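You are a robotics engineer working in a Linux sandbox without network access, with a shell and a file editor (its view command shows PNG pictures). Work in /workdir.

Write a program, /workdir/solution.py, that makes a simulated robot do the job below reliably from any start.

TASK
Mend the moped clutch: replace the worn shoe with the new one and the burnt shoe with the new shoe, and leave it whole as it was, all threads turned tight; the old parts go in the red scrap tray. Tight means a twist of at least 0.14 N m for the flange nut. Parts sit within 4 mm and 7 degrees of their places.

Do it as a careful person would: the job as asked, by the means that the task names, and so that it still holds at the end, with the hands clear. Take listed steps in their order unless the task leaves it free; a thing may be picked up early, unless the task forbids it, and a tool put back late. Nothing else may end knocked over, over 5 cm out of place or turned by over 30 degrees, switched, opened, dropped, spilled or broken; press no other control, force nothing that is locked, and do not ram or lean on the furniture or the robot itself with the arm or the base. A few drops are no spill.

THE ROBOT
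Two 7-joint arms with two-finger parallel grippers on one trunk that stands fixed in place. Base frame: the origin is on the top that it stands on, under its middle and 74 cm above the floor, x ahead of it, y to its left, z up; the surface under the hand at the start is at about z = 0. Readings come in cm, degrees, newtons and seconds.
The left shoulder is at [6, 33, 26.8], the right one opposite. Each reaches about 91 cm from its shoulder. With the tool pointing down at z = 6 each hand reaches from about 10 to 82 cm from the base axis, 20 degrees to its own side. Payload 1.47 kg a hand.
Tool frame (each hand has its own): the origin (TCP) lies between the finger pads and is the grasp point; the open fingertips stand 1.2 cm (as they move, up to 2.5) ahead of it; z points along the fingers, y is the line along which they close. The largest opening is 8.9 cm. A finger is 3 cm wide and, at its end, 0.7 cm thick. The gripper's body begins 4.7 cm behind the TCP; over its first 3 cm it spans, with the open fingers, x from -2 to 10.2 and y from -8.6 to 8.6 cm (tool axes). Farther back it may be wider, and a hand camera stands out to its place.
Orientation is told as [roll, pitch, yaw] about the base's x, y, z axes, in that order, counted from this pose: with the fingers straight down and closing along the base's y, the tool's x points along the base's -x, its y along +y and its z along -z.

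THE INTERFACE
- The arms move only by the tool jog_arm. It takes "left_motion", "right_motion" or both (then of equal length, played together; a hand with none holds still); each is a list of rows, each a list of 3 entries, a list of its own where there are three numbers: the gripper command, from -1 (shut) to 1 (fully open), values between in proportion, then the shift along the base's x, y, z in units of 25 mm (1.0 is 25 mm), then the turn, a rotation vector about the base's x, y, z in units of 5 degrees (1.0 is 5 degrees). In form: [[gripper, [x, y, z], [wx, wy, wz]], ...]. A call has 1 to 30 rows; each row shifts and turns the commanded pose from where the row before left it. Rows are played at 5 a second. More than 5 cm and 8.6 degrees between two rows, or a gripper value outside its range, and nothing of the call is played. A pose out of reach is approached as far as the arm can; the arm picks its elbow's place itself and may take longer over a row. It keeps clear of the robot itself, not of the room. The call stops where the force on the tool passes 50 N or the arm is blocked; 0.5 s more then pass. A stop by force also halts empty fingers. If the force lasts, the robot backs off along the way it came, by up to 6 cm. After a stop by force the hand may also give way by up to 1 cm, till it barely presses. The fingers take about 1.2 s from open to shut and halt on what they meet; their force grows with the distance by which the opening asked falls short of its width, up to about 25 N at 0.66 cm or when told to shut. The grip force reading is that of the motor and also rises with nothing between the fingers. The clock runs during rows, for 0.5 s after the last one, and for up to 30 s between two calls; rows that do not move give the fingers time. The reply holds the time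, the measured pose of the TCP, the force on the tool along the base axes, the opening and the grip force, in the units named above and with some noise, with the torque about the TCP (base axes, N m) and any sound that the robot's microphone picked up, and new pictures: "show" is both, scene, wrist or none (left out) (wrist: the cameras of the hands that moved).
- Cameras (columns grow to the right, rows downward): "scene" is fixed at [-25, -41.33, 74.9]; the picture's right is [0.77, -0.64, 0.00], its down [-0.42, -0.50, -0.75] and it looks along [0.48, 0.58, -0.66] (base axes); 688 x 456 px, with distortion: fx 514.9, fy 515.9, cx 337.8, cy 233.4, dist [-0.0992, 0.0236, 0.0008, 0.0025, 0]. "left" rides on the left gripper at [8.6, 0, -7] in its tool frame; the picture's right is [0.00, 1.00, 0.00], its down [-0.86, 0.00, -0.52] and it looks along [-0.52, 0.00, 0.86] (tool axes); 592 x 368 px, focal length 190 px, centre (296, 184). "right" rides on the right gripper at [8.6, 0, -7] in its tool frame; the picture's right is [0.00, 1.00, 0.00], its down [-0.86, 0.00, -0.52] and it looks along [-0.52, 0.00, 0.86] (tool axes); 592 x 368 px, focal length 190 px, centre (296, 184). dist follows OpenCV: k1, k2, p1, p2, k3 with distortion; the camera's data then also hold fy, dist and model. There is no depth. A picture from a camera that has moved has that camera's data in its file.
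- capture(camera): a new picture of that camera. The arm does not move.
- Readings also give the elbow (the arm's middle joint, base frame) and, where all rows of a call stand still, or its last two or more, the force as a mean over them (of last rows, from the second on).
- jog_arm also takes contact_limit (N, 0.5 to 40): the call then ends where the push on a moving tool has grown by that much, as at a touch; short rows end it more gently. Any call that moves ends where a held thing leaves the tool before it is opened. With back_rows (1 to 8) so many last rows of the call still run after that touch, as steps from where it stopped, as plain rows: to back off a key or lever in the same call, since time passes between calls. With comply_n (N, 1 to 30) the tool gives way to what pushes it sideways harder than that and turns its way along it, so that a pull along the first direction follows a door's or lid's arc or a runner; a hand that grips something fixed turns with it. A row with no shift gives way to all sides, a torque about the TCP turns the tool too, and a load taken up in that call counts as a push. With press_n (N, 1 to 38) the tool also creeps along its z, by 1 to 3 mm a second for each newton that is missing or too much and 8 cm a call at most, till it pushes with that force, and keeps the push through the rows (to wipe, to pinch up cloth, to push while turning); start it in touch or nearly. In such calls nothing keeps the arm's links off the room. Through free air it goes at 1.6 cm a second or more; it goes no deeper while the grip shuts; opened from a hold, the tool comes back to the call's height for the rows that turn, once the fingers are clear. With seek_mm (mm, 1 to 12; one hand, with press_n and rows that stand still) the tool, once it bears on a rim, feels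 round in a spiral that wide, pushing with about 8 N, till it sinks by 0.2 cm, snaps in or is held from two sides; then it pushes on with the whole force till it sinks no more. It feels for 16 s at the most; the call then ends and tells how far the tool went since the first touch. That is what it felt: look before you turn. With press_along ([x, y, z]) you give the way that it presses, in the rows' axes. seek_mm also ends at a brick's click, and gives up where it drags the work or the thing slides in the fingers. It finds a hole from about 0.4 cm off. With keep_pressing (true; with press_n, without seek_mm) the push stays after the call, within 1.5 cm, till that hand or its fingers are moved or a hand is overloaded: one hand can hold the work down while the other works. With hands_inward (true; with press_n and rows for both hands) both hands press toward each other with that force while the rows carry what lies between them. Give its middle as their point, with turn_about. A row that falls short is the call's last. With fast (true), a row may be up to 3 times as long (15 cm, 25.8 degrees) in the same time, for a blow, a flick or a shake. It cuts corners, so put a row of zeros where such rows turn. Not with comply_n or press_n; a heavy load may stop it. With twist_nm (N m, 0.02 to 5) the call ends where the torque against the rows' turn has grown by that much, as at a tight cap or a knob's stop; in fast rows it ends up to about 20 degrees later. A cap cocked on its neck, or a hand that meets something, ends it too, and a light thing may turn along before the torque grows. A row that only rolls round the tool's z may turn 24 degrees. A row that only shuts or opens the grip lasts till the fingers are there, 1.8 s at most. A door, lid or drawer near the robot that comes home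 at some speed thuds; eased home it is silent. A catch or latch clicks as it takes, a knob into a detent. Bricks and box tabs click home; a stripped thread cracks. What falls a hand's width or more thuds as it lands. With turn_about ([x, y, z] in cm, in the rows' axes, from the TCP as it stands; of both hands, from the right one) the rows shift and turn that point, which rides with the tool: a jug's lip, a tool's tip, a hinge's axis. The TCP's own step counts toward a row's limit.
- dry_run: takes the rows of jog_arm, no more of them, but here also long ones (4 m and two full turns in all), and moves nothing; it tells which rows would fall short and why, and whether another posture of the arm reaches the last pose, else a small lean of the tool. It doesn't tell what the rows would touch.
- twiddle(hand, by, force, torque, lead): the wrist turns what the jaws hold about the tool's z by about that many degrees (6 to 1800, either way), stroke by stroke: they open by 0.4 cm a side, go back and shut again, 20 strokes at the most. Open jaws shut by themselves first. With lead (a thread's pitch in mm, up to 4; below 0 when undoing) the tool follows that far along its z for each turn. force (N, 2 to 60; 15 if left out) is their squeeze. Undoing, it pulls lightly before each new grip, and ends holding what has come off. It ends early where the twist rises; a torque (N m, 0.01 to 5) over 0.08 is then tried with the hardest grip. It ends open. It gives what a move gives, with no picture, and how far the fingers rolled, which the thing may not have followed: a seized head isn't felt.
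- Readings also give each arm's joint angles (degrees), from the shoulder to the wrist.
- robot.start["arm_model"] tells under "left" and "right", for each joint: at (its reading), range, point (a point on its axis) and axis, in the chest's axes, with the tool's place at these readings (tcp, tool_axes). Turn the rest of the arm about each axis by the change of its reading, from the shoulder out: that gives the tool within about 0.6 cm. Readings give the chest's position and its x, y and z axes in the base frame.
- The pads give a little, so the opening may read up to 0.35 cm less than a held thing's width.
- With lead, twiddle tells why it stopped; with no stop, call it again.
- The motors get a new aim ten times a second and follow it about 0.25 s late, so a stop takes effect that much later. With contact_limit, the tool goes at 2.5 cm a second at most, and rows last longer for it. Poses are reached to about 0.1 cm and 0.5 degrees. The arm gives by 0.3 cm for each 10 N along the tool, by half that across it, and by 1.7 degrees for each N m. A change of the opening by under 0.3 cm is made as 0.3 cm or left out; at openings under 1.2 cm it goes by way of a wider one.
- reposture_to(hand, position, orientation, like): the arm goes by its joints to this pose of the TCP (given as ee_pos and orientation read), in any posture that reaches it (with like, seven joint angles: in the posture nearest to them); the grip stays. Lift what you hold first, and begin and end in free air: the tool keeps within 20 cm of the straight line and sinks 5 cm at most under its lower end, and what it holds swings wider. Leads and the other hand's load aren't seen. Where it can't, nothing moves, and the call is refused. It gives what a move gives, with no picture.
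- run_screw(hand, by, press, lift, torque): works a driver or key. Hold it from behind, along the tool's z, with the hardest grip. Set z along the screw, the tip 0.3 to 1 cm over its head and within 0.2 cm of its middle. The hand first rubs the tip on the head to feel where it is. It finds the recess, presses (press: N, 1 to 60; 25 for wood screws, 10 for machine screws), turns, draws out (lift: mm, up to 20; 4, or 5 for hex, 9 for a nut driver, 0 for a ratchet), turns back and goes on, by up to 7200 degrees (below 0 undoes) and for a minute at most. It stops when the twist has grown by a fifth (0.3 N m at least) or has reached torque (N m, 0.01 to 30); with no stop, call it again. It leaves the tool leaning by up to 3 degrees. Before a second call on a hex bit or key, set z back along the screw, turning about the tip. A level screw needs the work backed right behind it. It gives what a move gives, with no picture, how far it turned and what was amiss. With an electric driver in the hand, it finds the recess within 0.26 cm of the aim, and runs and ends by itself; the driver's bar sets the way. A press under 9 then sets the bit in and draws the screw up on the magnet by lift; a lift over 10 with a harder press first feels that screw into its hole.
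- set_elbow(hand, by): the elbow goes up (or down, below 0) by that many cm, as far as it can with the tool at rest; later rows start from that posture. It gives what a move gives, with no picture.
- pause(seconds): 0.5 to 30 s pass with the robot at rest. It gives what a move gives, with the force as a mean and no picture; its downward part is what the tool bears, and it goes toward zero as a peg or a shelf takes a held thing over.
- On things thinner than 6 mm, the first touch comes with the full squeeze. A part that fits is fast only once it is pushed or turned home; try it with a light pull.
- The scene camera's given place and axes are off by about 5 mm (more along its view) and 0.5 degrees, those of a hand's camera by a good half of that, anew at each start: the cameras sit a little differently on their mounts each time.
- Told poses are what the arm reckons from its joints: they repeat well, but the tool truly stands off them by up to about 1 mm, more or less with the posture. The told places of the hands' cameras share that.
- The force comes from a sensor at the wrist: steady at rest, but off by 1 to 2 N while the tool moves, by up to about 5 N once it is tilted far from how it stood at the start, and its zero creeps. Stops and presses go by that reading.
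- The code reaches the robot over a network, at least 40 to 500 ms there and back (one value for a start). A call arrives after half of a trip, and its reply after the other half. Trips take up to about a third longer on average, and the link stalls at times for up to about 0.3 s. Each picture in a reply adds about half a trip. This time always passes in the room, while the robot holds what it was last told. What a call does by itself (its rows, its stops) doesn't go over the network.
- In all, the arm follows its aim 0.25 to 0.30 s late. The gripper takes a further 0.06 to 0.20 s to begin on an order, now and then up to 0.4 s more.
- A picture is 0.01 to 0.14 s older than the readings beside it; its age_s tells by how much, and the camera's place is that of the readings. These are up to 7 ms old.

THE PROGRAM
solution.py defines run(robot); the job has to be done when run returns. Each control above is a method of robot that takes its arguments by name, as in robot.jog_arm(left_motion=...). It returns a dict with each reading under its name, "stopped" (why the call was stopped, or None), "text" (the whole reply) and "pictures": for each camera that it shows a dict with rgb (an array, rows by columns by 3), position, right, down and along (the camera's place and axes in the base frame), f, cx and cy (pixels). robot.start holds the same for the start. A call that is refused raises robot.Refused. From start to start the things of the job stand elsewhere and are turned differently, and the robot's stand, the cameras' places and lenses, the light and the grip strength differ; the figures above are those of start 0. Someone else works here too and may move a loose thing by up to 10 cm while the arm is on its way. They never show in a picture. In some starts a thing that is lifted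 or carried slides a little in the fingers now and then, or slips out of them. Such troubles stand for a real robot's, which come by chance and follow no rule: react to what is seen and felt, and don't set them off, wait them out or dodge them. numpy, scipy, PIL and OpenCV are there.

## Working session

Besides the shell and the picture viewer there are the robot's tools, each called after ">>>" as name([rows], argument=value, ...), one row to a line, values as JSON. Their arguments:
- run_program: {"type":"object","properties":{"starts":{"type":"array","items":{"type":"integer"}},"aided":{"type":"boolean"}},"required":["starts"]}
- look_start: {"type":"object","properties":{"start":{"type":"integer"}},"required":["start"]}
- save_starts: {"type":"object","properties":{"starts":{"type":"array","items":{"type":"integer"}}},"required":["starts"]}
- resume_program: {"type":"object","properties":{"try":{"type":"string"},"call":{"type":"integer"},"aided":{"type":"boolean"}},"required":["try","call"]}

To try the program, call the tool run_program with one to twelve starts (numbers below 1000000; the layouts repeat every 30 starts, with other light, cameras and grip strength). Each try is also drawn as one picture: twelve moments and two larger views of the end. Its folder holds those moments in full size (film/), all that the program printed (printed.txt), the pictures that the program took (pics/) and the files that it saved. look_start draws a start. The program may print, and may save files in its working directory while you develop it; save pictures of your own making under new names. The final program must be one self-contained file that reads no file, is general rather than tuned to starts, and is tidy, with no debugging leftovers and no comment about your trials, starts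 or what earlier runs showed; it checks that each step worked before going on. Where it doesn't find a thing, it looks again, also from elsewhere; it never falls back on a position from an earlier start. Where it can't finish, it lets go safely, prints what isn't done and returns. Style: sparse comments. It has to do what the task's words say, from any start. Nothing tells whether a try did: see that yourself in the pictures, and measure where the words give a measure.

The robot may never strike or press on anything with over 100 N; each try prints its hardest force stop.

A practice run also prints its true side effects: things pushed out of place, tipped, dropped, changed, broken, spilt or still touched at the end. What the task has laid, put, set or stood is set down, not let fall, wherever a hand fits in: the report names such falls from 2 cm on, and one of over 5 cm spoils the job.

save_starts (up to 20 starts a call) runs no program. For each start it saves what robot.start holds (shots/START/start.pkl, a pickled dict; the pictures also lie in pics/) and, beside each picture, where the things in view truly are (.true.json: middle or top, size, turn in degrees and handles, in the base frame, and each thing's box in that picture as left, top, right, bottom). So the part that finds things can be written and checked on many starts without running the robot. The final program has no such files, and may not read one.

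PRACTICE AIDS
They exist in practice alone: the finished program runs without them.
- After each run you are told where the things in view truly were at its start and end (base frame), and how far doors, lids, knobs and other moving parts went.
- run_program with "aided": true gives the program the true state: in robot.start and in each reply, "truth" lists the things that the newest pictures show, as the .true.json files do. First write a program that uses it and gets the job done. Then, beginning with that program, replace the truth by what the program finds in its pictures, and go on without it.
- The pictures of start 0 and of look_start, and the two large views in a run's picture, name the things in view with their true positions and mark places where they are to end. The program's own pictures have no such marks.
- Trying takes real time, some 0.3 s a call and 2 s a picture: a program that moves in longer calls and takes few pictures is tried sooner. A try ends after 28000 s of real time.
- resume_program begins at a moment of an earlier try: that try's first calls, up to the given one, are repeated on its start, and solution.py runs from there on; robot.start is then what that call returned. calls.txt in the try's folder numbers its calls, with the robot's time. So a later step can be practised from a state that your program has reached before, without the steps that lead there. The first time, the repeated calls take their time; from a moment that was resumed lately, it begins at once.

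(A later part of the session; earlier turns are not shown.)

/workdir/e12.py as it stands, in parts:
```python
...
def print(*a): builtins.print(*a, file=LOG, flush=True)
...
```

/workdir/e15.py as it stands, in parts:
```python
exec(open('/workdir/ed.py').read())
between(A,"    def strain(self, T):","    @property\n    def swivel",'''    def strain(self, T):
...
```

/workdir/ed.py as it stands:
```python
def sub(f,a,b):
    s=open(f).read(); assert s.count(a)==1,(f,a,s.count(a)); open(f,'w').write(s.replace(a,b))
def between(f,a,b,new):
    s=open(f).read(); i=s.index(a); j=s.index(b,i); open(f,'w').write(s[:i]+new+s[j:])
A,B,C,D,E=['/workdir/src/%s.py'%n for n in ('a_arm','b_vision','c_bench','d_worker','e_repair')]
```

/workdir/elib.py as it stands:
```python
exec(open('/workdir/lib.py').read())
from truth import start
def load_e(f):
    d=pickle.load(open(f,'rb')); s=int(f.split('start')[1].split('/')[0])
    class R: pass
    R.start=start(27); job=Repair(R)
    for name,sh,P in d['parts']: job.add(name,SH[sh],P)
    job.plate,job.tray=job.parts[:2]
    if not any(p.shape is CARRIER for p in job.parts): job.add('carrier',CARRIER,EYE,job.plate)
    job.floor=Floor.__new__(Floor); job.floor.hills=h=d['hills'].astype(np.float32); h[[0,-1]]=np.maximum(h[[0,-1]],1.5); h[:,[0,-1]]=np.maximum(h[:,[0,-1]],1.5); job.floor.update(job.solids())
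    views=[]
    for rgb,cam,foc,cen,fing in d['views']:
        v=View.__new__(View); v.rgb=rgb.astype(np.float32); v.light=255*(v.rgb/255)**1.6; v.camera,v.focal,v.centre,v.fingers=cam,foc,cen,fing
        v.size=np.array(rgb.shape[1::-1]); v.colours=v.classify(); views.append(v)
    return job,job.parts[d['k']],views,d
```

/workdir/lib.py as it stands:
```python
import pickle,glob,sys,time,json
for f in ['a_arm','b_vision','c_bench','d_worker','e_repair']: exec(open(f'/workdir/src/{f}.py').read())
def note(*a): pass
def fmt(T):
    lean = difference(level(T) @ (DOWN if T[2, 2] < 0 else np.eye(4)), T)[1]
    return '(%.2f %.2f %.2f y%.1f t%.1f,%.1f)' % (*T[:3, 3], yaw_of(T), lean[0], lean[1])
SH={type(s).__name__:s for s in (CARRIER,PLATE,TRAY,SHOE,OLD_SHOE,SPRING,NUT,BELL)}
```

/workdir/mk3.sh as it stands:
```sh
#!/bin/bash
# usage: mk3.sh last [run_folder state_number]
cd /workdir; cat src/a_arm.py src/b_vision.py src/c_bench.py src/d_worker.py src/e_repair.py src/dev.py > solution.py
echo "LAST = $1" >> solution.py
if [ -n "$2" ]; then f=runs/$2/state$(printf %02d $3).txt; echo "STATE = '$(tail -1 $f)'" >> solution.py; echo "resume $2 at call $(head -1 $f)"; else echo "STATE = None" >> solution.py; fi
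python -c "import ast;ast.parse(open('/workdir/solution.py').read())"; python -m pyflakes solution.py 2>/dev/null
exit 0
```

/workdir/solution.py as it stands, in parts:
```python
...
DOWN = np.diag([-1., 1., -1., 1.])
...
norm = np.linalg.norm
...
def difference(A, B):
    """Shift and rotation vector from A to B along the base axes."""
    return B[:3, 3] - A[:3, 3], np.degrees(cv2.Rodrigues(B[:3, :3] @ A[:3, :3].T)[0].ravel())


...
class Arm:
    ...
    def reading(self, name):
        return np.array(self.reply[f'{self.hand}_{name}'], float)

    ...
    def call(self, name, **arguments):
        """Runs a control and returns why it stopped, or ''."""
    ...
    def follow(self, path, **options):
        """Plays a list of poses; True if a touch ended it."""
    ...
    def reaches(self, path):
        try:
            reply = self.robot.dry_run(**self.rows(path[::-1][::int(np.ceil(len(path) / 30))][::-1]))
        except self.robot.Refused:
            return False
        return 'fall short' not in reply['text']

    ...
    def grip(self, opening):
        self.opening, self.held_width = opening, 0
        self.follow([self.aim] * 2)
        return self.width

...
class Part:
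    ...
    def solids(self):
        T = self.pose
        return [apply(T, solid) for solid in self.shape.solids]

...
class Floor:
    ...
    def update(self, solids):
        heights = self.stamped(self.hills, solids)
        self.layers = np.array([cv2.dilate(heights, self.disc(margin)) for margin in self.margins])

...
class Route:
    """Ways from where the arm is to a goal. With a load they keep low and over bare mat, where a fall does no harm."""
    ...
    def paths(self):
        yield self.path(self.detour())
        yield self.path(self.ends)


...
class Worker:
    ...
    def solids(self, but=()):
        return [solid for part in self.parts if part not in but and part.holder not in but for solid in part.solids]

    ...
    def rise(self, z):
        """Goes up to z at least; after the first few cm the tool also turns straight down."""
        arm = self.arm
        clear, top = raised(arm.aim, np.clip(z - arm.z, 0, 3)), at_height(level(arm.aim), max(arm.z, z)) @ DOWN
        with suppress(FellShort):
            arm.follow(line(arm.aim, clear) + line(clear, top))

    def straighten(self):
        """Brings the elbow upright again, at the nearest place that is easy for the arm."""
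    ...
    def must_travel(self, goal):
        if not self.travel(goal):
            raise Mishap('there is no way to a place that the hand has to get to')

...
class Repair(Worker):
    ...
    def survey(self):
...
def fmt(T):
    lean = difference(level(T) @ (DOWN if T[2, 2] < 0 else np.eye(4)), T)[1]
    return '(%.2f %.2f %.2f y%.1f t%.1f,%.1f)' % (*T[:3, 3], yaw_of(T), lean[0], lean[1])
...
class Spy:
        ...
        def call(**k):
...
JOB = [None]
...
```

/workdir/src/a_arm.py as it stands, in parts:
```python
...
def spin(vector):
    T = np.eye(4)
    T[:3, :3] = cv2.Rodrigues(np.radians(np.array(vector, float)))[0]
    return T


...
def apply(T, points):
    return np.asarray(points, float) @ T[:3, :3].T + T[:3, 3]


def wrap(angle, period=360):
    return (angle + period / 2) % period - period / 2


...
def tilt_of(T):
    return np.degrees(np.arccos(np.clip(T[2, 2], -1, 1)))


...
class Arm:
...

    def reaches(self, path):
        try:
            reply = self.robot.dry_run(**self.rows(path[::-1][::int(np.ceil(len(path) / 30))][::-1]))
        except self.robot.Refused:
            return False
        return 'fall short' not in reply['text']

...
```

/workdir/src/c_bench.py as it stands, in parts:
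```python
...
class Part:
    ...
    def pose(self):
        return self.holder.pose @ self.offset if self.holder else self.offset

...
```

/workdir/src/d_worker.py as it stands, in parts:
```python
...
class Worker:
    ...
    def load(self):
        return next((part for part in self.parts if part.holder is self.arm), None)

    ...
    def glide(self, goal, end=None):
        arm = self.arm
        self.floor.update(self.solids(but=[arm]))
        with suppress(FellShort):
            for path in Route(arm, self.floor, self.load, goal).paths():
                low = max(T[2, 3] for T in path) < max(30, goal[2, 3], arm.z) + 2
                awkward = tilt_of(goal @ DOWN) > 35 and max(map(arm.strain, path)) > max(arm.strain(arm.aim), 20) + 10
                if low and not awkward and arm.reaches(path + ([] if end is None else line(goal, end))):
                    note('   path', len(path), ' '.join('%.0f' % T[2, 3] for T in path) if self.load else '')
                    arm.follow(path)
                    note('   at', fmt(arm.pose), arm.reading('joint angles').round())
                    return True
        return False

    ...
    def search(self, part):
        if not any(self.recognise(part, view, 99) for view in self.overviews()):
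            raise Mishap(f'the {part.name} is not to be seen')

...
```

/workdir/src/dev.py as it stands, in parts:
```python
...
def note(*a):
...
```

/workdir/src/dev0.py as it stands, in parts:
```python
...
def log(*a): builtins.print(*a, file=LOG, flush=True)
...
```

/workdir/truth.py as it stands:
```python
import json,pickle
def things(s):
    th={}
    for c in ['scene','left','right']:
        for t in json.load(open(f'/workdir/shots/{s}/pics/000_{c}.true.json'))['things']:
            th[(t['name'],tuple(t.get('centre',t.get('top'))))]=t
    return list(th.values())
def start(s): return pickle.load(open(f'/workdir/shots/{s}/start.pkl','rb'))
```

```bash
cd /workdir && cat > t41.py <<'EOF'
exec(open('/workdir/elib.py').read())
import re
job,part,views,d=load_e('runs/048_start131/e140.pkl'); arm=job.arm
model,chest=pickle.load(open('runs/049_start2/model.pkl','rb'))
def fk(q):
    T=np.eye(4); pts=[]
    for k in range(7):
        p=np.array(model['point'][k]); pts.append(apply(T,p)+chest)
        T=T@pose(*p)@spin(np.array(model['axis'][k])*(q[k]-model['at'][k]))@pose(*-p)
    return np.array(pts)
rows=[]
for f in sorted(glob.glob('runs/0[34]*/log.txt')):
    if int(f[5:8])<39: continue
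    prev=None
    for l in open(f):
        m=re.search(r'   at \((\S+) (\S+) (\S+) y(\S+) t(\S+),(\S+)\) \[(.*)\]',l)
        r=re.search(r'reposture \[.*\] \[(.*)\]',l)
        if r and prev: prev=(prev[0],np.array(r[1].split(),float))
        if m:
            v=[float(m[k]) for k in range(1,7)]; q=np.array(m[7].split(),float)
            if np.hypot(v[4],v[5])>35 and prev and np.hypot(*prev[0][4:])<30:
                P=fk(q); rows.append((q[2],prev[1][2],wrap(v[3]-prev[0][3]),np.hypot(v[4],v[5]),*P[3],*P[5],q[4]))
            prev=(v,q)
rows=np.array(rows); np.set_printoptions(suppress=True,linewidth=150)
print(len(rows)); print('j3 j3before dyaw lean elbow wrist j5'); print(rows[np.argsort(-abs(rows[:,0]))][:25].round(0)); print(np.percentile(abs(rows[:,0]),[25,50,75,90]))
print(fk([77.2,-41,-92.8,157.5,-9.8,43.9,-110.3]).round(1))
EOF
python t41.py
```

```text
98
j3 j3before dyaw lean elbow wrist j5
[[ 127.   -8.   75.   65.   -5.   15.   47.   11.   -3.   22.   -9.]
 [ 125.   -5.   90.   65.   -5.   14.   47.   12.   -3.   21.   -4.]
 [-125.   -2.  -59.   65.   17.   51.   48.   39.   43.   22.    8.]
 [ 124.   35.   75.   65.   -6.   14.   47.   12.   -3.   22.   -4.]
 [ 118.   36.   15.   65.   -3.   10.   43.   23.    0.   21.    6.]
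 [-115.  -44.  -15.   65.   15.   57.   42.   39.   44.   21.   -9.]
 [-114.  -37.  -90.   65.   35.   31.   35.   32.   -0.   18.   -4.]
 [-114.   -2.  -75.   65.    4.   63.   26.   28.   40.   16.  -43.]
 [-114.    1. -135.   65.   15.   58.   41.   40.   44.   20.   -6.]
 [-112.  -11. -120.   65.   10.   60.   39.   35.   45.   19.  -11.]
 [-106.   -5. -105.   65.   36.   31.   27.   34.   -3.   17.  -23.]
 [ 104.   39.  -30.   65.  -14.   24.   47.    8.   13.   22.  -12.]
 [-104.  -41.  -15.   65.   16.   48.   50.   26.   29.   22.   34.]
 [-100.   -2.  -96.   65.   35.   34.   20.   34.   -0.   16.  -40.]
 [ -93.   -7.  -71.   40.    7.   53.   49.   30.   40.   26.  -10.]
 [ -91.   31.  -81.   40.    4.   56.   45.   28.   40.   26.  -26.]
 [ -85.  -10.  -38.   40.  -22.   26.   32.    5.   46.   27.  -45.]
 [  63.   28. -142.   45.   23.   33.   52.   35.    7.   31.  -46.]
 [  59.    6. -150.   50.   29.   20.   40.   29.  -12.   25.  -10.]
 [  57.   21.   20.   48.   22.   31.   52.   35.    7.   30.  -41.]
 [  55.   24.  -15.   65.   31.   25.   42.   31.   -3.   21.   16.]
 [  54.   26.   60.   45.   20.   33.   53.   40.   12.   33.  -44.]
 [  54.    2.  -60.   65.   15.   29.   55.   19.   15.   23.  -66.]
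 [ -49.    0.  -30.   65.   25.   23.   47.   46.   38.   23.   70.]
 [  48.   -1.   90.   65.   23.   31.   51.   31.   13.   23.  -70.]]
[ 13.    27.5   47.75 107.8 ]
[[ 6.  33.  26.8]
 [ 6.  33.  26.8]
 [ 1.7 51.8 48.9]
 [ 6.8 53.1 48.7]
 [30.5 40.  26.4]
 [30.5 40.  26.4]
 [35.6 33.5 17.3]]
```

```bash
cd /workdir; ls -la /tmp/old.pkl /tmp/new.pkl; cat /tmp/t39.log; pgrep -fa t39 | head -3; grep -l set_elbow *.py old/*.py old/*/*.py 2>/dev/null
```

```text
-rw-r--r-- 1 agent agent 28942 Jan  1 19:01 /tmp/old.pkl
x3.pyls: cannot access '/tmp/new.pkl': No such file or directory
```

```bash
cd /workdir && cat >> t41.py <<'EOF'
cases=[]
for f in sorted(glob.glob('runs/0[34]*/log.txt')):
    if int(f[5:8])<39: continue
    prev=None
    for l in open(f):
        m=re.search(r'   at \((\S+) (\S+) (\S+) y(\S+) t(\S+),(\S+)\) \[(.*)\]',l)
        if m:
            v=[float(m[k]) for k in range(1,7)]; q=np.array(m[7].split(),float)
            if np.hypot(v[4],v[5])>35 and prev and np.hypot(*prev[4:])<30 and abs(q[2])>84: cases.append((prev,v))
            prev=v
open('cases.txt','w').write(repr(cases))
EOF
python t41.py >/dev/null; ./mk3.sh 99 && echo "CASES = $(cat cases.txt)" >> solution.py && cat >> solution.py <<'EOF'
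def run(robot):
    robot = Spy(robot); job = JOB[0] = Repair(robot); job.survey(); arm = job.arm
    def P(v, z): return pose(v[0], v[1], z) @ spin([v[4], v[5], 0]) @ pose(yaw=v[3]) @ DOWN
    for a, b in CASES[:14]:
        try:
            job.rise(16); job.straighten(); job.must_travel(P(a, 14)); arm.grip(2.)
            job.floor.update(job.solids()); goal = P(b, 13)
            path = next(Route(arm, job.floor, None, goal).paths()); ok = arm.reaches(path); out = []
            if ok:
                for k in range(0, len(path), 5):
                    arm.follow(path[k:k + 5]); j, z = arm.reading('joint angles')[2], arm.reading('elbow')[2]
                    if abs(j) > 30:
                        was = arm.pose; stop = arm.call('set_elbow', hand='left', by=20)
                        out.append('%.0f z%.0f>%.0f z%.0f d%.1f %s' % (j, z, arm.reading('joint angles')[2], arm.reading('elbow')[2], norm(difference(was, arm.pose)[0]), stop[:30]))
            print(ok, len(path), fmt(arm.pose), arm.reading('joint angles').round(), arm.reading('elbow').round(), out)
        except Exception as e: print(repr(e)[:150])
EOF
```

```text
(no output)
```

>>> run_program(starts=[2], aided=true)

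```text
start 2: the program ran to its end; ended at 317 s after 220 calls; force stops 0; side effects: none; picture: runs/050_start2/film.png
truly, at the start (base frame, cm): new shoe middle [30.5, 12.8, 1.4], turned -3.0 degrees; new shoe middle [32.7, -0.1, 1.4], turned 47.0 degrees; blue shoe spring middle [19.7, 5.7, 5.9], turned 175.0 degrees; clutch bell middle [19.5, 3.0, 6.1], turned -90.0 degrees; flange nut middle [19.5, 3.0, 9.3], turned -90.0 degrees; worn shoe middle [21.4, 2.8, 4.9], turned -90.0 degrees; burnt shoe middle [17.6, 3.2, 4.9], turned 90.0 degrees; red scrap tray top [20.5, -16.5, 0.4], turned -90.0 degrees; clutch leaflet middle [51.1, 3.1, 13.3], turned -93.0 degrees; red plug cap middle [31.4, 43.8, 3.4], turned -90.0 degrees; red scrap tray middle [20.5, -16.5, 1.3], turned -90.0 degrees; long head nut middle [26.0, 40.6, 2.1], turned -90.0 degrees; long head nut middle [26.0, 45.0, 2.1], turned -90.0 degrees; new spark plug middle [31.4, 51.6, 4.7], turned -90.0 degrees; long head nut middle [26.0, 49.4, 2.1], turned -90.0 degrees; wooden peg board middle [23.8, 47.2, 1.2], turned -90.0 degrees
truly, at the end (base frame, cm): new shoe middle [30.5, 12.8, 1.4], turned -3.0 degrees; new shoe middle [32.7, -0.1, 1.4], turned 47.0 degrees; blue shoe spring middle [19.7, 5.7, 5.9], turned 175.0 degrees; clutch bell middle [19.5, 3.0, 6.1], turned -90.0 degrees; flange nut middle [19.5, 3.0, 9.3], turned -90.0 degrees; worn shoe middle [21.4, 2.8, 4.9], turned -90.0 degrees; burnt shoe middle [17.6, 3.2, 4.9], turned 90.0 degrees; red scrap tray top [20.5, -16.5, 0.4], turned -90.0 degrees; long head nut middle [26.0, 40.6, 2.1], turned -90.0 degrees; thick washer middle [20.8, 40.6, 2.1], turned -90.0 degrees; red plug cap middle [31.4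, 43.8, 3.4], turned -90.0 degrees; long head nut middle [26.0, 45.0, 2.1], turned -90.0 degrees; hollow dowel middle [15.6, 40.6, 1.6], turned -90.0 degrees; thick washer middle [20.8, 45.0, 2.1], turned -90.0 degrees; wooden peg board middle [23.8, 47.2, 1.2], turned -90.0 degrees; long head nut middle [26.0, 49.4, 2.1], turned -90.0 degrees
True 23 (11.32 -9.88 12.97 y4.5 t-5.0,64.4) [  45.   25.   13.  117.   49.   83. -144.] [17. 20. 51.] []
True 12 (26.97 21.13 13.03 y-139.8 t41.9,-49.6) [ 46. -13.  34. 164. -49.  75. 152.] [ 2. 33. 56.] ['34 z56>34 z56 d0.0 ']
True 18 (22.76 16.96 13.05 y56.8 t-54.7,35.8) [  23.   -6.  -28.  158.   45.   82. -156.] [ 8. 35. 56.] ['-31 z43>-10 z45 d0.1 ', '-68 z33>-65 z34 d0.0 ', '-88 z33>-50 z52 d0.1 ', '-73 z55>-28 z56 d0.0 ']
True 11 (27.99 20.74 12.96 y-88.6 t65.2,1.2) [ 27.  16.  32. 132. -32.  99. 169.] [16. 25. 54.] ['64 z49>33 z55 d0.1 ', '47 z55>47 z55 d0.0 ', '45 z53>32 z54 d0.0 ']
True 24 (11.42 -9.79 13.01 y6.1 t-7.0,64.6) [  66.   25.  -12.  117.   56.   89. -149.] [14. 18. 51.] ['-65 z51>-34 z56 d0.1 ']
True 26 (11.41 -9.99 13.03 y-1.6 t1.9,64.8) [  64.   28.   -8.  111.   51.   93. -149.] [15. 17. 50.] []
True 15 (16.74 10.97 12.94 y52.1 t-51.6,40.2) [  22.  -14.   -9.  167.   56.   77. -154.] [ 5. 34. 56.] ['-43 z54>-22 z55 d0.1 ', '-38 z54>-12 z55 d0.1 ']
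True 18 (23.56 14.46 13.05 y-109.0 t61.0,-21.0) [ 50.  14.  27. 133. -33.  97. 166.] [12. 23. 54.] ['38 z49>18 z51 d0.0 ', '45 z52>17 z55 d0.0 ']
True 18 (23.35 12.57 13.04 y-116.0 t58.6,-28.4) [ 43.  17.  38. 132. -38.  99. 167.] [13. 22. 54.] ['32 z54>27 z54 d0.0 ', '41 z56>41 z56 d0.0 ', '38 z54>38 z54 d0.0 ']
True 20 (23.52 14.58 13.00 y-108.1 t62.0,-20.2) [ 44.  16.  32. 132. -34.  98. 168.] [13. 22. 54.] ['46 z56>46 z56 d0.1 ', '46 z53>32 z54 d0.1 ']
True 26 (32.83 23.36 13.06 y54.8 t-53.1,37.5) [  12.   14.  -25.  134.   41.   94. -162.] [18. 33. 54.] ['-44 z49>-16 z53 d0.1 ', '-34 z49>-18 z50 d0.1 ', '-45 z50>-14 z54 d0.0 ']
True 16 (28.90 25.21 13.01 y46.9 t-47.3,44.7) [  23.   13.  -36.  136.   34.   97. -167.] [17. 32. 54.] ['-39 z55>-30 z55 d0.0 ', '-38 z55>-38 z55 d0.0 ', '-36 z54>-36 z54 d0.0 ']
True 24 (30.65 23.33 13.06 y60.9 t-56.7,31.5) [  -0.    7.  -15.  142.   41.   89. -160.] [14. 34. 55.] ['-35 z51>-5 z53 d0.0 ']
True 11 (28.73 24.90 13.01 y45.1 t-46.0,45.8) [  29.   14.  -41.  136.   35.   98. -169.] [17. 31. 54.] ['-42 z56>-42 z56 d0.0 ', '-41 z54>-41 z54 d0.0 ']
```

```bash
cd /workdir && python - <<'EOF'
exec(open('/workdir/ed.py').read())
sub(A,'''    def reaches(self, path):''','''    def lean_along(self, path):
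        """Plays poses that lean far a few at a time, and lifts the elbow whenever it swings out."""
        for k in range(0, len(path), 3):
            self.follow(path[k:k + 3])
            if self.swivel > 30:
                with suppress(self.robot.Refused):
                    self.call('set_elbow', hand=self.hand, by=20)

    def reaches(self, path):''')
sub(D,'''        arm = self.arm
        self.floor.update(self.solids(but=[arm]))
        with suppress(FellShort):
            for path in Route''','''        arm, leaning = self.arm, tilt_of(goal @ DOWN) > 35
        self.floor.update(self.solids(but=[arm]))
        with suppress(FellShort):
            for path in Route''')
sub(D,"awkward = tilt_of(goal @ DOWN) > 35 and max","awkward = leaning and max")
sub(D,"                    arm.follow(path)\n                    note('   at'","                    (arm.lean_along if leaning else arm.follow)(path)\n                    note('   at'")
EOF
cat > t42.py <<'EOF'
import pickle,sys,numpy as np
a,b=(pickle.load(open(f,'rb')) for f in sys.argv[1:3])
print('errors',[(k,v) for r in (a,b) for k,v in r.items() if isinstance(v,str)][:5])
ks=[k for k in a if k in b and not isinstance(a[k],str) and not isinstance(b[k],str)]
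for name,r in (('old',a),('new',b)):
    for wide in (True,False):
        v=[r[k] for k in ks if (r[k][1]>3)==wide]; e=np.array([x[3] for x in v]); t=np.array([x[4] for x in v])
        print(name,'wide' if wide else 'close',len(v),'err>2:',(e>2).sum(),'>.5:',(e>.5).sum(),'>.3',(e>.3).sum(),'tilt>25',(t>25).sum(),'false&sure',sum(x[3]>2 and x[2]>.08+.15*(x[1]==45) for x in v),'true&unsure',sum(x[3]<2 and x[2]<=.08 for x in v))
for k in ks:
    x,y=a[k],b[k]
    if y[3]>x[3]+.25 or y[4]>x[4]+25 or y[6]: print(k[5:-4],x[0],x[1],'old %.2f e%.1f t%.0f'%x[2:5],'new %.2f e%.1f t%.0f v%d'%y[2:6],[(n,float(d),r) for n,d,r in y[6]])
EOF
sleep 60; pgrep -fa t39 | wc -l; python t42.py /tmp/old.pkl /tmp/new.pkl
```

```text
3Traceback (most recent call last):
  File "/workdir/t42.py", line 2, in <module>
    a,b=(pickle.load(open(f,'rb')) for f in sys.argv[1:3])
    ^^^
  File "/workdir/t42.py", line 2, in <genexpr>
    a,b=(pickle.load(open(f,'rb')) for f in sys.argv[1:3])
                     ~~~~^^^^^^^^
FileNotFoundError: [Errno 2] No such file or directory: '/tmp/new.pkl'
```

```bash
cd /workdir && for i in $(seq 56); do [ -f /tmp/new.pkl ] && break; sleep 10; done; python t42.py /tmp/old.pkl /tmp/new.pkl
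```

```text
Traceback (most recent call last):
  File "/workdir/t42.py", line 2, in <module>
    a,b=(pickle.load(open(f,'rb')) for f in sys.argv[1:3])
    ^^^
  File "/workdir/t42.py", line 2, in <genexpr>
    a,b=(pickle.load(open(f,'rb')) for f in sys.argv[1:3])
                     ~~~~^^^^^^^^
FileNotFoundError: [Errno 2] No such file or directory: '/tmp/new.pkl'
```

```bash
cd /workdir; ps -o pid,etime,time,pcpu,stat,cmd -C python3.13 -C python | cut -c1-160; cat /tmp/t39.log; ls -la /tmp/new.pkl; free -g | head -2
```

```text
  PID     ELAPSED     TIME %CPU STAT CMD
-rw-r--r-- 1 agent agent 30059 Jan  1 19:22 /tmp/new.pkl
               total        used        free      shared  buff/cache   available
Mem:               3           0           3           0           0           3
```

```bash
cd /workdir && python t42.py /tmp/old.pkl /tmp/new.pkl
```

```text
errors []
old wide 181 err>2: 41 >.5: 46 >.3 51 tilt>25 58 false&sure 39 true&unsure 2
old close 105 err>2: 22 >.5: 29 >.3 30 tilt>25 25 false&sure 18 true&unsure 0
new wide 181 err>2: 18 >.5: 42 >.3 49 tilt>25 57 false&sure 17 true&unsure 3
new close 105 err>2: 22 >.5: 28 >.3 29 tilt>25 21 false&sure 18 true&unsure 0
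030_start14/e175 new shoe 22 old 0.99 e11.7 t45 new 0.46 e0.5 t0 v4 [('bell', 5.6, -8)]
030_start14/e300 new shoe 22 old 1.07 e11.2 t69 new 0.70 e0.1 t0 v4 [('bell', 6.1, 1)]
030_start14/e412 new shoe 22 old 1.09 e10.9 t69 new 0.70 e0.1 t0 v4 [('bell', 6.5, -1)]
030_start14/e940 new shoe 22 old 0.53 e0.1 t0 new 1.15 e0.3 t2 v4 [('bell', 7.5, 4)]
030_start17/e242 spring 22 old 1.04 e0.1 t0 new 1.04 e0.1 t0 v4 [('new shoe', 0.9, -12)]
030_start17/e414 nut 22 old 0.71 e0.1 t7 new 0.71 e0.0 t7 v4 [('new shoe', 0.8, -12)]
030_start17/e785 bell 22 old 0.41 e0.1 t0 new 0.41 e0.1 t0 v4 [('new shoe', 0.9, -12)]
030_start17/e812 bell 45 old 0.23 e0.1 t1 new 0.23 e0.1 t1 v8 [('new shoe', 0.8, -10)]
030_start19/e537 spring 22 old 1.05 e0.2 t3 new 1.06 e0.1 t42 v4 []
032_start14/e1124 spring 22 old 1.08 e0.1 t3 new 1.08 e0.1 t3 v4 [('new shoe', 0.6, 6)]
032_start14/e576 bell 22 old 1.26 e0.1 t0 new 1.25 e0.1 t0 v4 [('new shoe', 0.6, -7)]
032_start14/e616 spring 22 old 0.65 e0.2 t7 new 0.65 e0.1 t2 v4 [('new shoe', 0.6, -7)]
032_start14/e658 spring 22 old 0.67 e0.2 t1 new 0.66 e0.2 t1 v4 [('new shoe', 0.6, -7)]
032_start14/e726 spring 22 old 0.62 e0.1 t2 new 0.62 e0.1 t2 v4 [('new shoe', 0.6, -7)]
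032_start14/e760 spring 22 old 0.63 e0.2 t0 new 0.63 e0.2 t0 v4 [('new shoe', 0.6, -7)]
032_start14/e794 spring 22 old 0.58 e0.2 t6 new 0.58 e0.2 t6 v4 [('new shoe', 0.6, -7)]
032_start14/e828 spring 22 old 0.75 e0.1 t0 new 0.75 e0.1 t0 v4 [('new shoe', 0.6, -7), ('new shoe', 0.4, 6)]
032_start14/e862 spring 22 old 0.73 e0.1 t0 new 0.73 e0.1 t0 v4 [('new shoe', 0.6, -7)]
032_start14/e903 spring 22 old 0.71 e0.2 t1 new 0.71 e0.2 t2 v4 [('new shoe', 0.6, -7)]
032_start14/e938 spring 22 old 1.05 e0.1 t3 new 1.05 e0.1 t42 v4 [('new shoe', 0.6, -7)]
032_start25/e764 bell 22 old 0.88 e0.1 t0 new 0.88 e0.1 t0 v4 [('new shoe', 0.5, 5)]
032_start28/e1003 spring 22 old 1.23 e0.0 t0 new 1.23 e0.0 t0 v4 [('new shoe', 0.6, 0)]
032_start28/e1043 bell 22 old 0.45 e0.1 t0 new 0.45 e0.1 t0 v4 [('new shoe', 0.7, 0)]
032_start28/e882 spring 22 old 1.22 e0.1 t0 new 1.22 e0.1 t0 v4 [('new shoe', 0.6, 0)]
032_start28/e901 spring 22 old 1.23 e0.1 t0 new 1.23 e0.1 t0 v4 [('new shoe', 0.6, 0)]
032_start28/e984 spring 22 old 1.21 e0.1 t0 new 1.21 e0.1 t0 v4 [('new shoe', 0.6, 0)]
035_start2/e120 nut 3 old -0.44 e43.7 t17 new -0.39 e44.0 t18 v3 []
036_start6/e844 nut 22 old 0.81 e0.0 t1 new 0.81 e0.2 t56 v4 []
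039_start2/e113 nut 22 old 0.91 e0.2 t57 new 0.91 e0.2 t57 v4 [('new shoe', 0.5, 0)]
039_start2/e266 nut 22 old 1.15 e0.1 t0 new 1.15 e0.1 t0 v4 [('new shoe', 0.5, 1)]
039_start8/e870 spring 22 old 1.20 e0.1 t0 new 1.20 e0.1 t0 v4 [('new shoe', 1.0, 0)]
040_start0/e954 burnt shoe 3 old 0.32 e9.4 t104 new 0.32 e10.8 t72 v5 []
042_start14/e133 spring 22 old 1.23 e0.1 t0 new 1.23 e0.1 t180 v4 []
042_start3/e142 worn shoe 22 old 0.86 e0.1 t0 new 0.86 e1.2 t0 v4 []
048_start4/e306 nut 22 old 0.81 e6.7 t56 new 0.79 e0.4 t53 v4 [('new shoe', 4.4, -7)]
048_start4/e672 nut 22 old 0.80 e6.7 t56 new 0.83 e0.4 t54 v4 [('new shoe', 4.4, -6)]
```

```bash
cd /workdir && python - <<'EOF'
import pickle
b=pickle.load(open('/tmp/new.pkl','rb'))
for k,y in b.items():
    if y[1]>3 and (y[3]>2 or y[2]<.1): 
        d=pickle.load(open(k,'rb')); name=y[0]
        tr=[t['centre'] for t in d['truth'] if name in t['name'] and 'centre' in t]
        print(k[5:-4],y[0],y[1],'%.2f e%.1f t%.0f v%d'%y[2:6],'near',d['parts'][d['k']][2][:2,3].round(),'plate',d['parts'][0][2][:2,3].round(),tr)
import numpy as np
print(np.percentile([y[7] for y in b.values() if y[1]==22],[50,90,100]))
EOF
```

```text
030_start19/e113 spring 22 0.10 e0.1 t10 v4 near [30.  9.] plate [30.  3.] [[28.6, 8.6, 1.3], [42.1, 2.0, 0.5]]
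032_start0/e1253 new shoe 22 0.64 e3.0 t59 v4 near [24. -4.] plate [14.  3.] [[24.6, -3.7, 5.0], [26.7, 22.9, 1.4]]
035_start2/e106 nut 22 0.60 e12.4 t3 v4 near [43.  2.] plate [19.  3.] [[17.3, 9.2, 1.8]]
035_start2/e145 nut 22 0.75 e13.3 t36 v4 near [ 45. -15.] plate [19.  3.] [[17.3, 9.2, 1.8]]
035_start2/e172 nut 45 0.39 e25.0 t8 v8 near [ 45. -15.] plate [19.  3.] [[17.3, 9.2, 1.8]]
035_start2/e206 nut 22 0.77 e11.9 t42 v4 near [ 26. -16.] plate [19.  3.] [[17.3, 9.2, 1.8]]
039_start13/e103 bell 45 0.08 e35.2 t91 v8 near [25.  8.] plate [25.  8.] [[24.5, 8.0, 6.1]]
040_start0/e586 burnt shoe 22 0.82 e7.3 t45 v4 near [ 18. -13.] plate [14.  3.] [[11.8, -14.5, 1.8]]
040_start0/e655 burnt shoe 22 0.77 e9.4 t28 v4 near [ 19. -13.] plate [14.  3.] [[12.0, -14.8, 1.8]]
048_start23/e1118 nut 10 0.10 e5.4 t48 v4 near [30.  3.] plate [30.  3.] [[31.1, 8.9, 1.8], [36.0, 40.6, 2.1]]
048_start23/e1169 nut 10 0.10 e5.5 t48 v4 near [30.  3.] plate [30.  3.] [[31.1, 8.9, 1.8], [36.0, 40.6, 2.1]]
048_start23/e1277 nut 10 0.08 e5.5 t48 v4 near [30.  3.] plate [30.  3.] [[31.1, 8.9, 1.8], [36.0, 40.6, 2.1]]
048_start23/e405 nut 10 0.10 e5.4 t48 v4 near [30.  3.] plate [30.  3.] [[31.1, 8.9, 1.8], [36.0, 40.6, 2.1]]
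048_start23/e458 nut 10 0.09 e2.0 t48 v4 near [30.  3.] plate [30.  3.] [[31.1, 8.9, 1.8], [36.0, 40.6, 2.1]]
048_start23/e509 nut 10 0.08 e1.9 t47 v4 near [30.  3.] plate [30.  3.] [[31.1, 8.9, 1.8], [36.0, 40.6, 2.1]]
048_start23/e562 nut 10 0.09 e1.9 t47 v4 near [30.  3.] plate [30.  3.] [[31.1, 8.9, 1.8], [36.0, 40.6, 2.1]]
048_start23/e613 nut 10 0.07 e0.4 t46 v4 near [30.  3.] plate [30.  3.] [[31.1, 8.9, 1.8], [36.0, 40.6, 2.1]]
048_start23/e664 nut 10 0.09 e5.5 t49 v4 near [30.  3.] plate [30.  3.] [[31.1, 8.9, 1.8], [36.0, 40.6, 2.1]]
048_start23/e720 nut 10 0.09 e5.5 t49 v4 near [30.  3.] plate [30.  3.] [[31.1, 8.9, 1.8], [36.0, 40.6, 2.1]]
048_start23/e815 nut 10 0.13 e5.5 t48 v4 near [30.  3.] plate [30.  3.] [[31.1, 8.9, 1.8], [36.0, 40.6, 2.1]]
048_start23/e869 nut 10 0.10 e5.5 t48 v4 near [30.  3.] plate [30.  3.] [[31.1, 8.9, 1.8], [36.0, 40.6, 2.1]]
048_start23/e923 nut 10 0.08 e1.9 t48 v4 near [30.  3.] plate [30.  3.] [[31.1, 8.9, 1.8], [36.0, 40.6, 2.1]]
048_start23/e974 nut 10 0.11 e5.5 t48 v4 near [30.  3.] plate [30.  3.] [[31.1, 8.9, 1.8], [36.0, 40.6, 2.1]]
[ 8.08349252 10.33896666 18.21964216]
```

```bash
cd /workdir && export OMP_NUM_THREADS=1; python t40.py runs/035_start2/e206.pkl runs/040_start0/e586.pkl
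```

```text
runs/035_start2/e206.pkl 0.7666494756712949 [21.2 -1.9  3.2] (21.40 -1.52 2.87 y-88.5 t45.0,-27.2) 0.0
runs/040_start0/e586.pkl 0.8152154720239301 [ 17.5 -10.7   2.4] (16.18 -8.64 3.42 y-117.4 t40.8,19.4) 0.0
```

View /workdir/v/a.png

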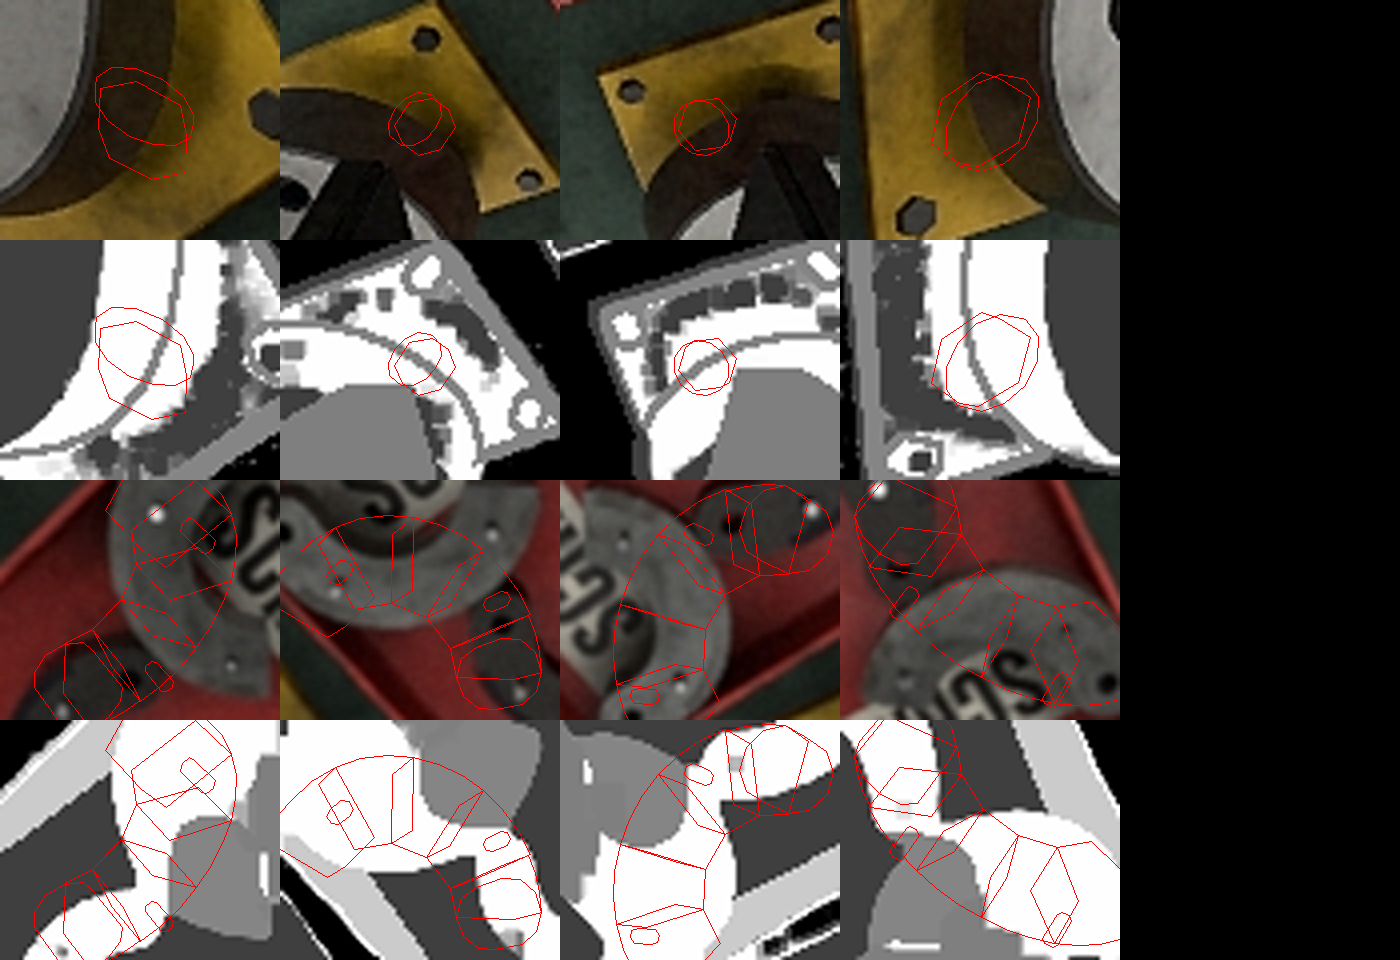

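```bash
cd /workdir && ./mk3.sh 99; cat xdrill2.py >> solution.py; echo "PLAN, FRACTION = [(2, ['nut'], .55, 1300), (4, ['spring'], 1., 2000)], (.1, .5)" >> solution.py; python lint.py 2>&1 | head
```

```text
comment 203 # moving the aim part of the way to the reading works off a steady error without hunting
comment 362 # the mat serves as a colour reference
comment 690 # one of them bears a printed label
comment 728 # it slides through the fingers along its arc
comment 1410 # the force reading wanders while the tool leans far
long 1836 205
long 1837 126
long 1846 276
long 1848 141
long 1849 287
```

>>> run_program(starts=[2,4,23,131,16,9], aided=true)

```text
start 2: the program ran to its end; ended at 2125 s after 1171 calls; force stops 1, the hardest at 83 N; side effects: none; picture: runs/051_start2/film.png
truly, at the start (base frame, cm): new shoe middle [30.5, 12.8, 1.4], turned -3.0 degrees; new shoe middle [32.7, -0.1, 1.4], turned 47.0 degrees; blue shoe spring middle [19.7, 5.7, 5.9], turned 175.0 degrees; clutch bell middle [19.5, 3.0, 6.1], turned -90.0 degrees; flange nut middle [19.5, 3.0, 9.3], turned -90.0 degrees; worn shoe middle [21.4, 2.8, 4.9], turned -90.0 degrees; burnt shoe middle [17.6, 3.2, 4.9], turned 90.0 degrees; red scrap tray top [20.5, -16.5, 0.4], turned -90.0 degrees; clutch leaflet middle [51.1, 3.1, 13.3], turned -93.0 degrees; red plug cap middle [31.4, 43.8, 3.4], turned -90.0 degrees; red scrap tray middle [20.5, -16.5, 1.3], turned -90.0 degrees; long head nut middle [26.0, 40.6, 2.1], turned -90.0 degrees; long head nut middle [26.0, 45.0, 2.1], turned -90.0 degrees; new spark plug middle [31.4, 51.6, 4.7], turned -90.0 degrees; long head nut middle [26.0, 49.4, 2.1], turned -90.0 degrees; wooden peg board middle [23.8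, 47.2, 1.2], turned -90.0 degrees
truly, at the end (base frame, cm): new shoe middle [30.5, 12.8, 1.4], turned -3.0 degrees; new shoe middle [32.7, -0.1, 1.4], turned 47.0 degrees; blue shoe spring middle [10.0, 9.9, 0.5], turned 123.0 degrees; blue shoe spring middle [19.3, 0.3, 5.9], turned 175.0 degrees; clutch bell middle [36.1, 29.9, 2.5], turned -90.0 degrees; flange nut middle [28.1, 24.0, 0.7], turned -50.0 degrees; worn shoe middle [21.4, 2.9, 4.9], turned -90.0 degrees; burnt shoe middle [17.5, 3.2, 4.9], turned 90.0 degrees; red scrap tray top [20.5, -16.5, 0.4], turned -90.0 degrees; red scrap tray middle [20.5, -16.5, 1.3], turned -90.0 degrees; hollow dowel middle [15.6, 40.6, 1.6], turned -90.0 degrees; long head nut middle [26.0, 40.6, 2.1], turned -90.0 degrees; long head nut middle [26.0, 45.0, 2.1], turned -90.0 degrees; red plug cap middle [31.4, 43.8, 3.4], turned -90.0 degrees; clutch leaflet middle [51.8, 3.1, 13.3], turned -94.0 degrees; wooden peg board middle [23.8, 47.2, 1.2], turned -90.0 degrees

start 4: the program ran to its end; ended at 2102 s after 1197 calls; force stops 0; side effects: none; picture: runs/051_start4/film.png
truly, at the start (base frame, cm): new shoe middle [34.9, 8.2, 1.4], turned -37.0 degrees; new shoe middle [16.3, 25.6, 1.4], turned -87.0 degrees; blue shoe spring middle [24.7, 10.7, 5.9], turned 175.0 degrees; blue shoe spring middle [24.3, 5.3, 5.9], turned 175.0 degrees; clutch bell middle [24.5, 8.0, 6.1], turned -90.0 degrees; flange nut middle [24.5, 8.0, 9.3], turned -90.0 degrees; worn shoe middle [26.4, 7.8, 4.9], turned -90.0 degrees; burnt shoe middle [22.5, 8.2, 4.9], turned 90.0 degrees; red scrap tray top [25.5, -11.5, 0.4], turned -90.0 degrees; clutch leaflet middle [55.4, -1.2, 13.3], turned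 -89.0 degrees; red scrap tray middle [25.5, -11.5, 1.3], turned -90.0 degrees; red plug cap middle [36.4, 48.8, 3.4], turned -90.0 degrees; long head nut middle [31.0, 45.6, 2.1], turned -90.0 degrees; thick washer middle [25.8, 45.6, 2.1], turned -90.0 degrees; long head nut middle [31.0, 50.0, 2.1], turned -90.0 degrees; hollow dowel middle [20.6, 45.6, 1.6], turned -90.0 degrees
truly, at the end (base frame, cm): new shoe middle [34.9, 8.2, 1.4], turned -36.0 degrees; new shoe middle [16.3, 25.6, 1.4], turned -87.0 degrees; blue shoe spring middle [12.1, 9.9, 0.5], turned 117.0 degrees; blue shoe spring middle [24.3, 5.4, 5.9], turned 175.0 degrees; clutch bell middle [45.3, 29.1, 2.5], turned -92.0 degrees; flange nut middle [28.0, 22.0, 0.7], turned 97.0 degrees; worn shoe middle [26.4, 7.9, 4.9], turned -90.0 degrees; burnt shoe middle [22.5, 8.2, 4.9], turned 90.0 degrees; red scrap tray top [25.5, -11.5, 0.4], turned -90.0 degrees; red scrap tray middle [25.5, -11.5, 1.3], turned -90.0 degrees; hollow dowel middle [20.6, 45.6, 1.6], turned -90.0 degrees; thick washer middle [25.8, 45.6, 2.1], turned -90.0 degrees; long head nut middle [31.0, 45.6, 2.1], turned -90.0 degrees; hollow dowel middle [20.6, 50.0, 1.6], turned -90.0 degrees; thick washer middle [25.8, 50.0, 2.1], turned -90.0 degrees

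start 23: the program ran to its end; ended at 2530 s after 1127 calls; force stops 0; side effects: none; picture: runs/051_start23/film.png
truly, at the start (base frame, cm): new shoe middle [6.1, 17.9, 1.4], turned -115.0 degrees; new shoe middle [41.2, 26.2, 1.4], turned -91.0 degrees; blue shoe spring middle [29.3, 0.3, 5.9], turned 175.0 degrees; clutch bell middle [29.5, 3.0, 6.1], turned -90.0 degrees; flange nut middle [29.5, 3.0, 9.3], turned -90.0 degrees; worn shoe middle [31.4, 2.8, 4.9], turned -90.0 degrees; burnt shoe middle [27.6, 3.2, 4.9], turned 90.0 degrees; red scrap tray top [30.5, -16.5, 0.4], turned -90.0 degrees; red scrap tray middle [30.5, -16.5, 1.3], turned -90.0 degrees; clutch leaflet middle [59.7, 2.8, 13.3], turned -88.0 degrees; long head nut middle [36.0, 40.6, 2.1], turned -90.0 degrees; thick washer middle [30.8, 40.6, 2.1], turned -90.0 degrees; red plug cap middle [41.4, 43.8, 3.4], turned -90.0 degrees
truly, at the end (base frame, cm): new shoe middle [6.1, 17.9, 1.4], turned -115.0 degrees; new shoe middle [41.2, 26.2, 1.4], turned -91.0 degrees; blue shoe spring middle [42.0, 0.0, 0.5], turned -104.0 degrees; blue shoe spring middle [29.3, 0.3, 5.9], turned 175.0 degrees; clutch bell middle [28.0, 20.0, 2.5], turned -90.0 degrees; flange nut middle [42.0, 9.9, 0.7], turned 42.0 degrees; worn shoe middle [31.4, 2.9, 4.9], turned -90.0 degrees; burnt shoe middle [27.5, 3.2, 4.9], turned 90.0 degrees; red scrap tray top [30.5, -16.5, 0.4], turned -90.0 degrees; clutch leaflet middle [59.7, 2.8, 13.3], turned -88.0 degrees; red scrap tray middle [30.5, -16.5, 1.3], turned -90.0 degrees; long head nut middle [36.0, 40.6, 2.1], turned -90.0 degrees; thick washer middle [30.8, 40.6, 2.1], turned -90.0 degrees

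start 131: the program ran to its end; ended at 2596 s after 1343 calls; force stops 0; side effects: none; picture: runs/051_start131/film.png
truly, at the start (base frame, cm): new shoe middle [12.2, 8.5, 1.4], turned 8.0 degrees; new shoe middle [34.4, 17.1, 1.4], turned 73.0 degrees; blue shoe spring middle [29.3, -9.7, 5.9], turned 175.0 degrees; clutch bell middle [29.5, -7.0, 6.1], turned -90.0 degrees; flange nut middle [29.5, -7.0, 9.3], turned -90.0 degrees; worn shoe middle [31.4, -7.2, 4.9], turned -90.0 degrees; burnt shoe middle [27.6, -6.8, 4.9], turned 90.0 degrees; red scrap tray top [30.5, -26.5, 0.4], turned -90.0 degrees; red scrap tray middle [30.5, -26.5, 1.3], turned -90.0 degrees; clutch leaflet middle [55.8, 3.7, 13.3], turned -87.0 degrees; thick washer middle [30.8, 30.6, 2.1], turned -90.0 degrees; long head nut middle [36.0, 30.6, 2.1], turned -90.0 degrees
truly, at the end (base frame, cm): new shoe middle [12.2, 8.5, 1.4], turned 8.0 degrees; new shoe middle [34.4, 17.1, 1.4], turned 73.0 degrees; blue shoe spring middle [15.9, -12.0, 0.5], turned -9.0 degrees; blue shoe spring middle [29.3, -9.7, 5.9], turned 175.0 degrees; clutch bell middle [21.9, 16.0, 2.5], turned -74.0 degrees; flange nut middle [16.0, -4.1, 0.7], turned -60.0 degrees; worn shoe middle [31.5, -7.2, 4.9], turned -90.0 degrees; burnt shoe middle [27.6, -6.8, 4.9], turned 90.0 degrees; red scrap tray top [30.5, -26.6, 0.4], turned -90.0 degrees; red scrap tray middle [30.5, -26.6, 1.3], turned -90.0 degrees; clutch leaflet middle [56.6, 3.8, 13.3], turned -86.0 degrees

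start 16: the program ran to its end; ended at 2305 s after 1296 calls; force stops 0; side effects: none; picture: runs/051_start16/film.png
truly, at the start (base frame, cm): new shoe middle [25.0, 24.2, 1.4], turned -125.0 degrees; new shoe middle [27.9, 11.6, 1.4], turned -41.0 degrees; blue shoe spring middle [24.7, 0.7, 5.9], turned 175.0 degrees; clutch bell middle [24.5, -2.0, 6.1], turned -90.0 degrees; flange nut middle [24.5, -2.0, 9.3], turned -90.0 degrees; worn shoe middle [26.4, -2.2, 4.9], turned -90.0 degrees; burnt shoe middle [22.6, -1.8, 4.9], turned 90.0 degrees; red scrap tray top [25.5, -21.5, 0.4], turned -90.0 degrees; clutch leaflet middle [54.9, -2.0, 13.3], turned -89.0 degrees; red scrap tray middle [25.5, -21.5, 1.3], turned -90.0 degrees; long head nut middle [31.0, 35.6, 2.1], turned -90.0 degrees; red plug cap middle [36.4, 38.8, 3.4], turned -90.0 degrees; thick washer middle [25.8, 35.6, 2.1], turned -90.0 degrees; long head nut middle [31.0, 40.0, 2.1], turned -90.0 degrees; hollow dowel middle [20.6, 35.6, 1.6], turned -90.0 degrees; thick washer middle [25.8, 40.0, 2.1], turned -90.0 degrees
truly, at the end (base frame, cm): new shoe middle [25.0, 24.2, 1.4], turned -125.0 degrees; new shoe middle [27.9, 11.6, 1.4], turned -41.0 degrees; blue shoe spring middle [35.9, -2.0, 0.5], turned -132.0 degrees; blue shoe spring middle [24.3, -4.7, 5.9], turned 175.0 degrees; clutch bell middle [37.9, 24.1, 2.5], turned -89.0 degrees; flange nut middle [44.7, 15.2, 1.0], turned 110.0 degrees; worn shoe middle [26.4, -2.2, 4.9], turned -90.0 degrees; burnt shoe middle [22.6, -1.8, 4.9], turned 90.0 degrees; red scrap tray top [25.5, -21.5, 0.4], turned -90.0 degrees; clutch leaflet middle [55.8, -2.5, 13.3], turned -91.0 degrees; red scrap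 tray middle [25.5, -21.5, 1.3], turned -90.0 degrees; red plug cap middle [36.4, 38.8, 3.4], turned -90.0 degrees; hollow dowel middle [20.6, 35.6, 1.6], turned -90.0 degrees

start 9: the program ran to its end; ended at 2096 s after 1104 calls; force stops 0; side effects: none; picture: runs/051_start9/film.png
truly, at the start (base frame, cm): new shoe middle [38.4, 9.4, 1.4], turned 171.0 degrees; new shoe middle [9.8, 17.0, 1.4], turned -138.0 degrees; blue shoe spring middle [24.7, 10.7, 5.9], turned 175.0 degrees; blue shoe spring middle [24.3, 5.3, 5.9], turned 175.0 degrees; clutch bell middle [24.5, 8.0, 6.1], turned -90.0 degrees; flange nut middle [24.5, 8.0, 9.3], turned -90.0 degrees; worn shoe middle [26.4, 7.8, 4.9], turned -90.0 degrees; burnt shoe middle [22.5, 8.2, 4.9], turned 90.0 degrees; red scrap tray top [25.5, -11.5, 0.4], turned -90.0 degrees; clutch leaflet middle [56.1, -0.6, 13.3], turned -94.0 degrees; long head nut middle [31.0, 45.6, 2.1], turned -90.0 degrees; red plug cap middle [36.4, 48.8, 3.4], turned -90.0 degrees; thick washer middle [25.8, 45.6, 2.1], turned -90.0 degrees; long head nut middle [31.0, 50.0, 2.1], turned -90.0 degrees; hollow dowel middle [20.6, 45.6, 1.6], turned -90.0 degrees; thick washer middle [25.8, 50.0, 2.1], turned -90.0 degrees
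truly, at the end (base frame, cm): new shoe middle [38.4, 9.4, 1.4], turned 171.0 degrees; new shoe middle [9.8, 17.0, 1.4], turned -138.0 degrees; blue shoe spring middle [29.9, 33.8, 0.5], turned 41.0 degrees; blue shoe spring middle [24.3, 5.3, 5.9], turned 175.0 degrees; clutch bell middle [40.1, 27.9, 2.5], turned -90.0 degrees; flange nut middle [30.1, 21.9, 0.7], turned -106.0 degrees; worn shoe middle [26.4, 7.9, 4.9], turned -90.0 degrees; burnt shoe middle [22.6, 8.2, 4.9], turned 90.0 degrees; red scrap tray top [25.5, -11.5, 0.4], turned -90.0 degrees; long head nut middle [31.0, 45.6, 2.1], turned -90.0 degrees; thick washer middle [25.8, 45.6, 2.1], turned -90.0 degrees; red plug cap middle [36.4, 48.8, 3.4], turned -90.0 degrees; hollow dowel middle [20.6, 45.6, 1.6], turned -90.0 degrees; long head nut middle [31.0, 50.0, 2.1], turned -90.0 degrees; thick washer middle [25.8, 50.0, 2.1], turned -90.0 degrees; hollow dowel middle [20.6, 50.0, 1.6], turned -90.0 degrees
```

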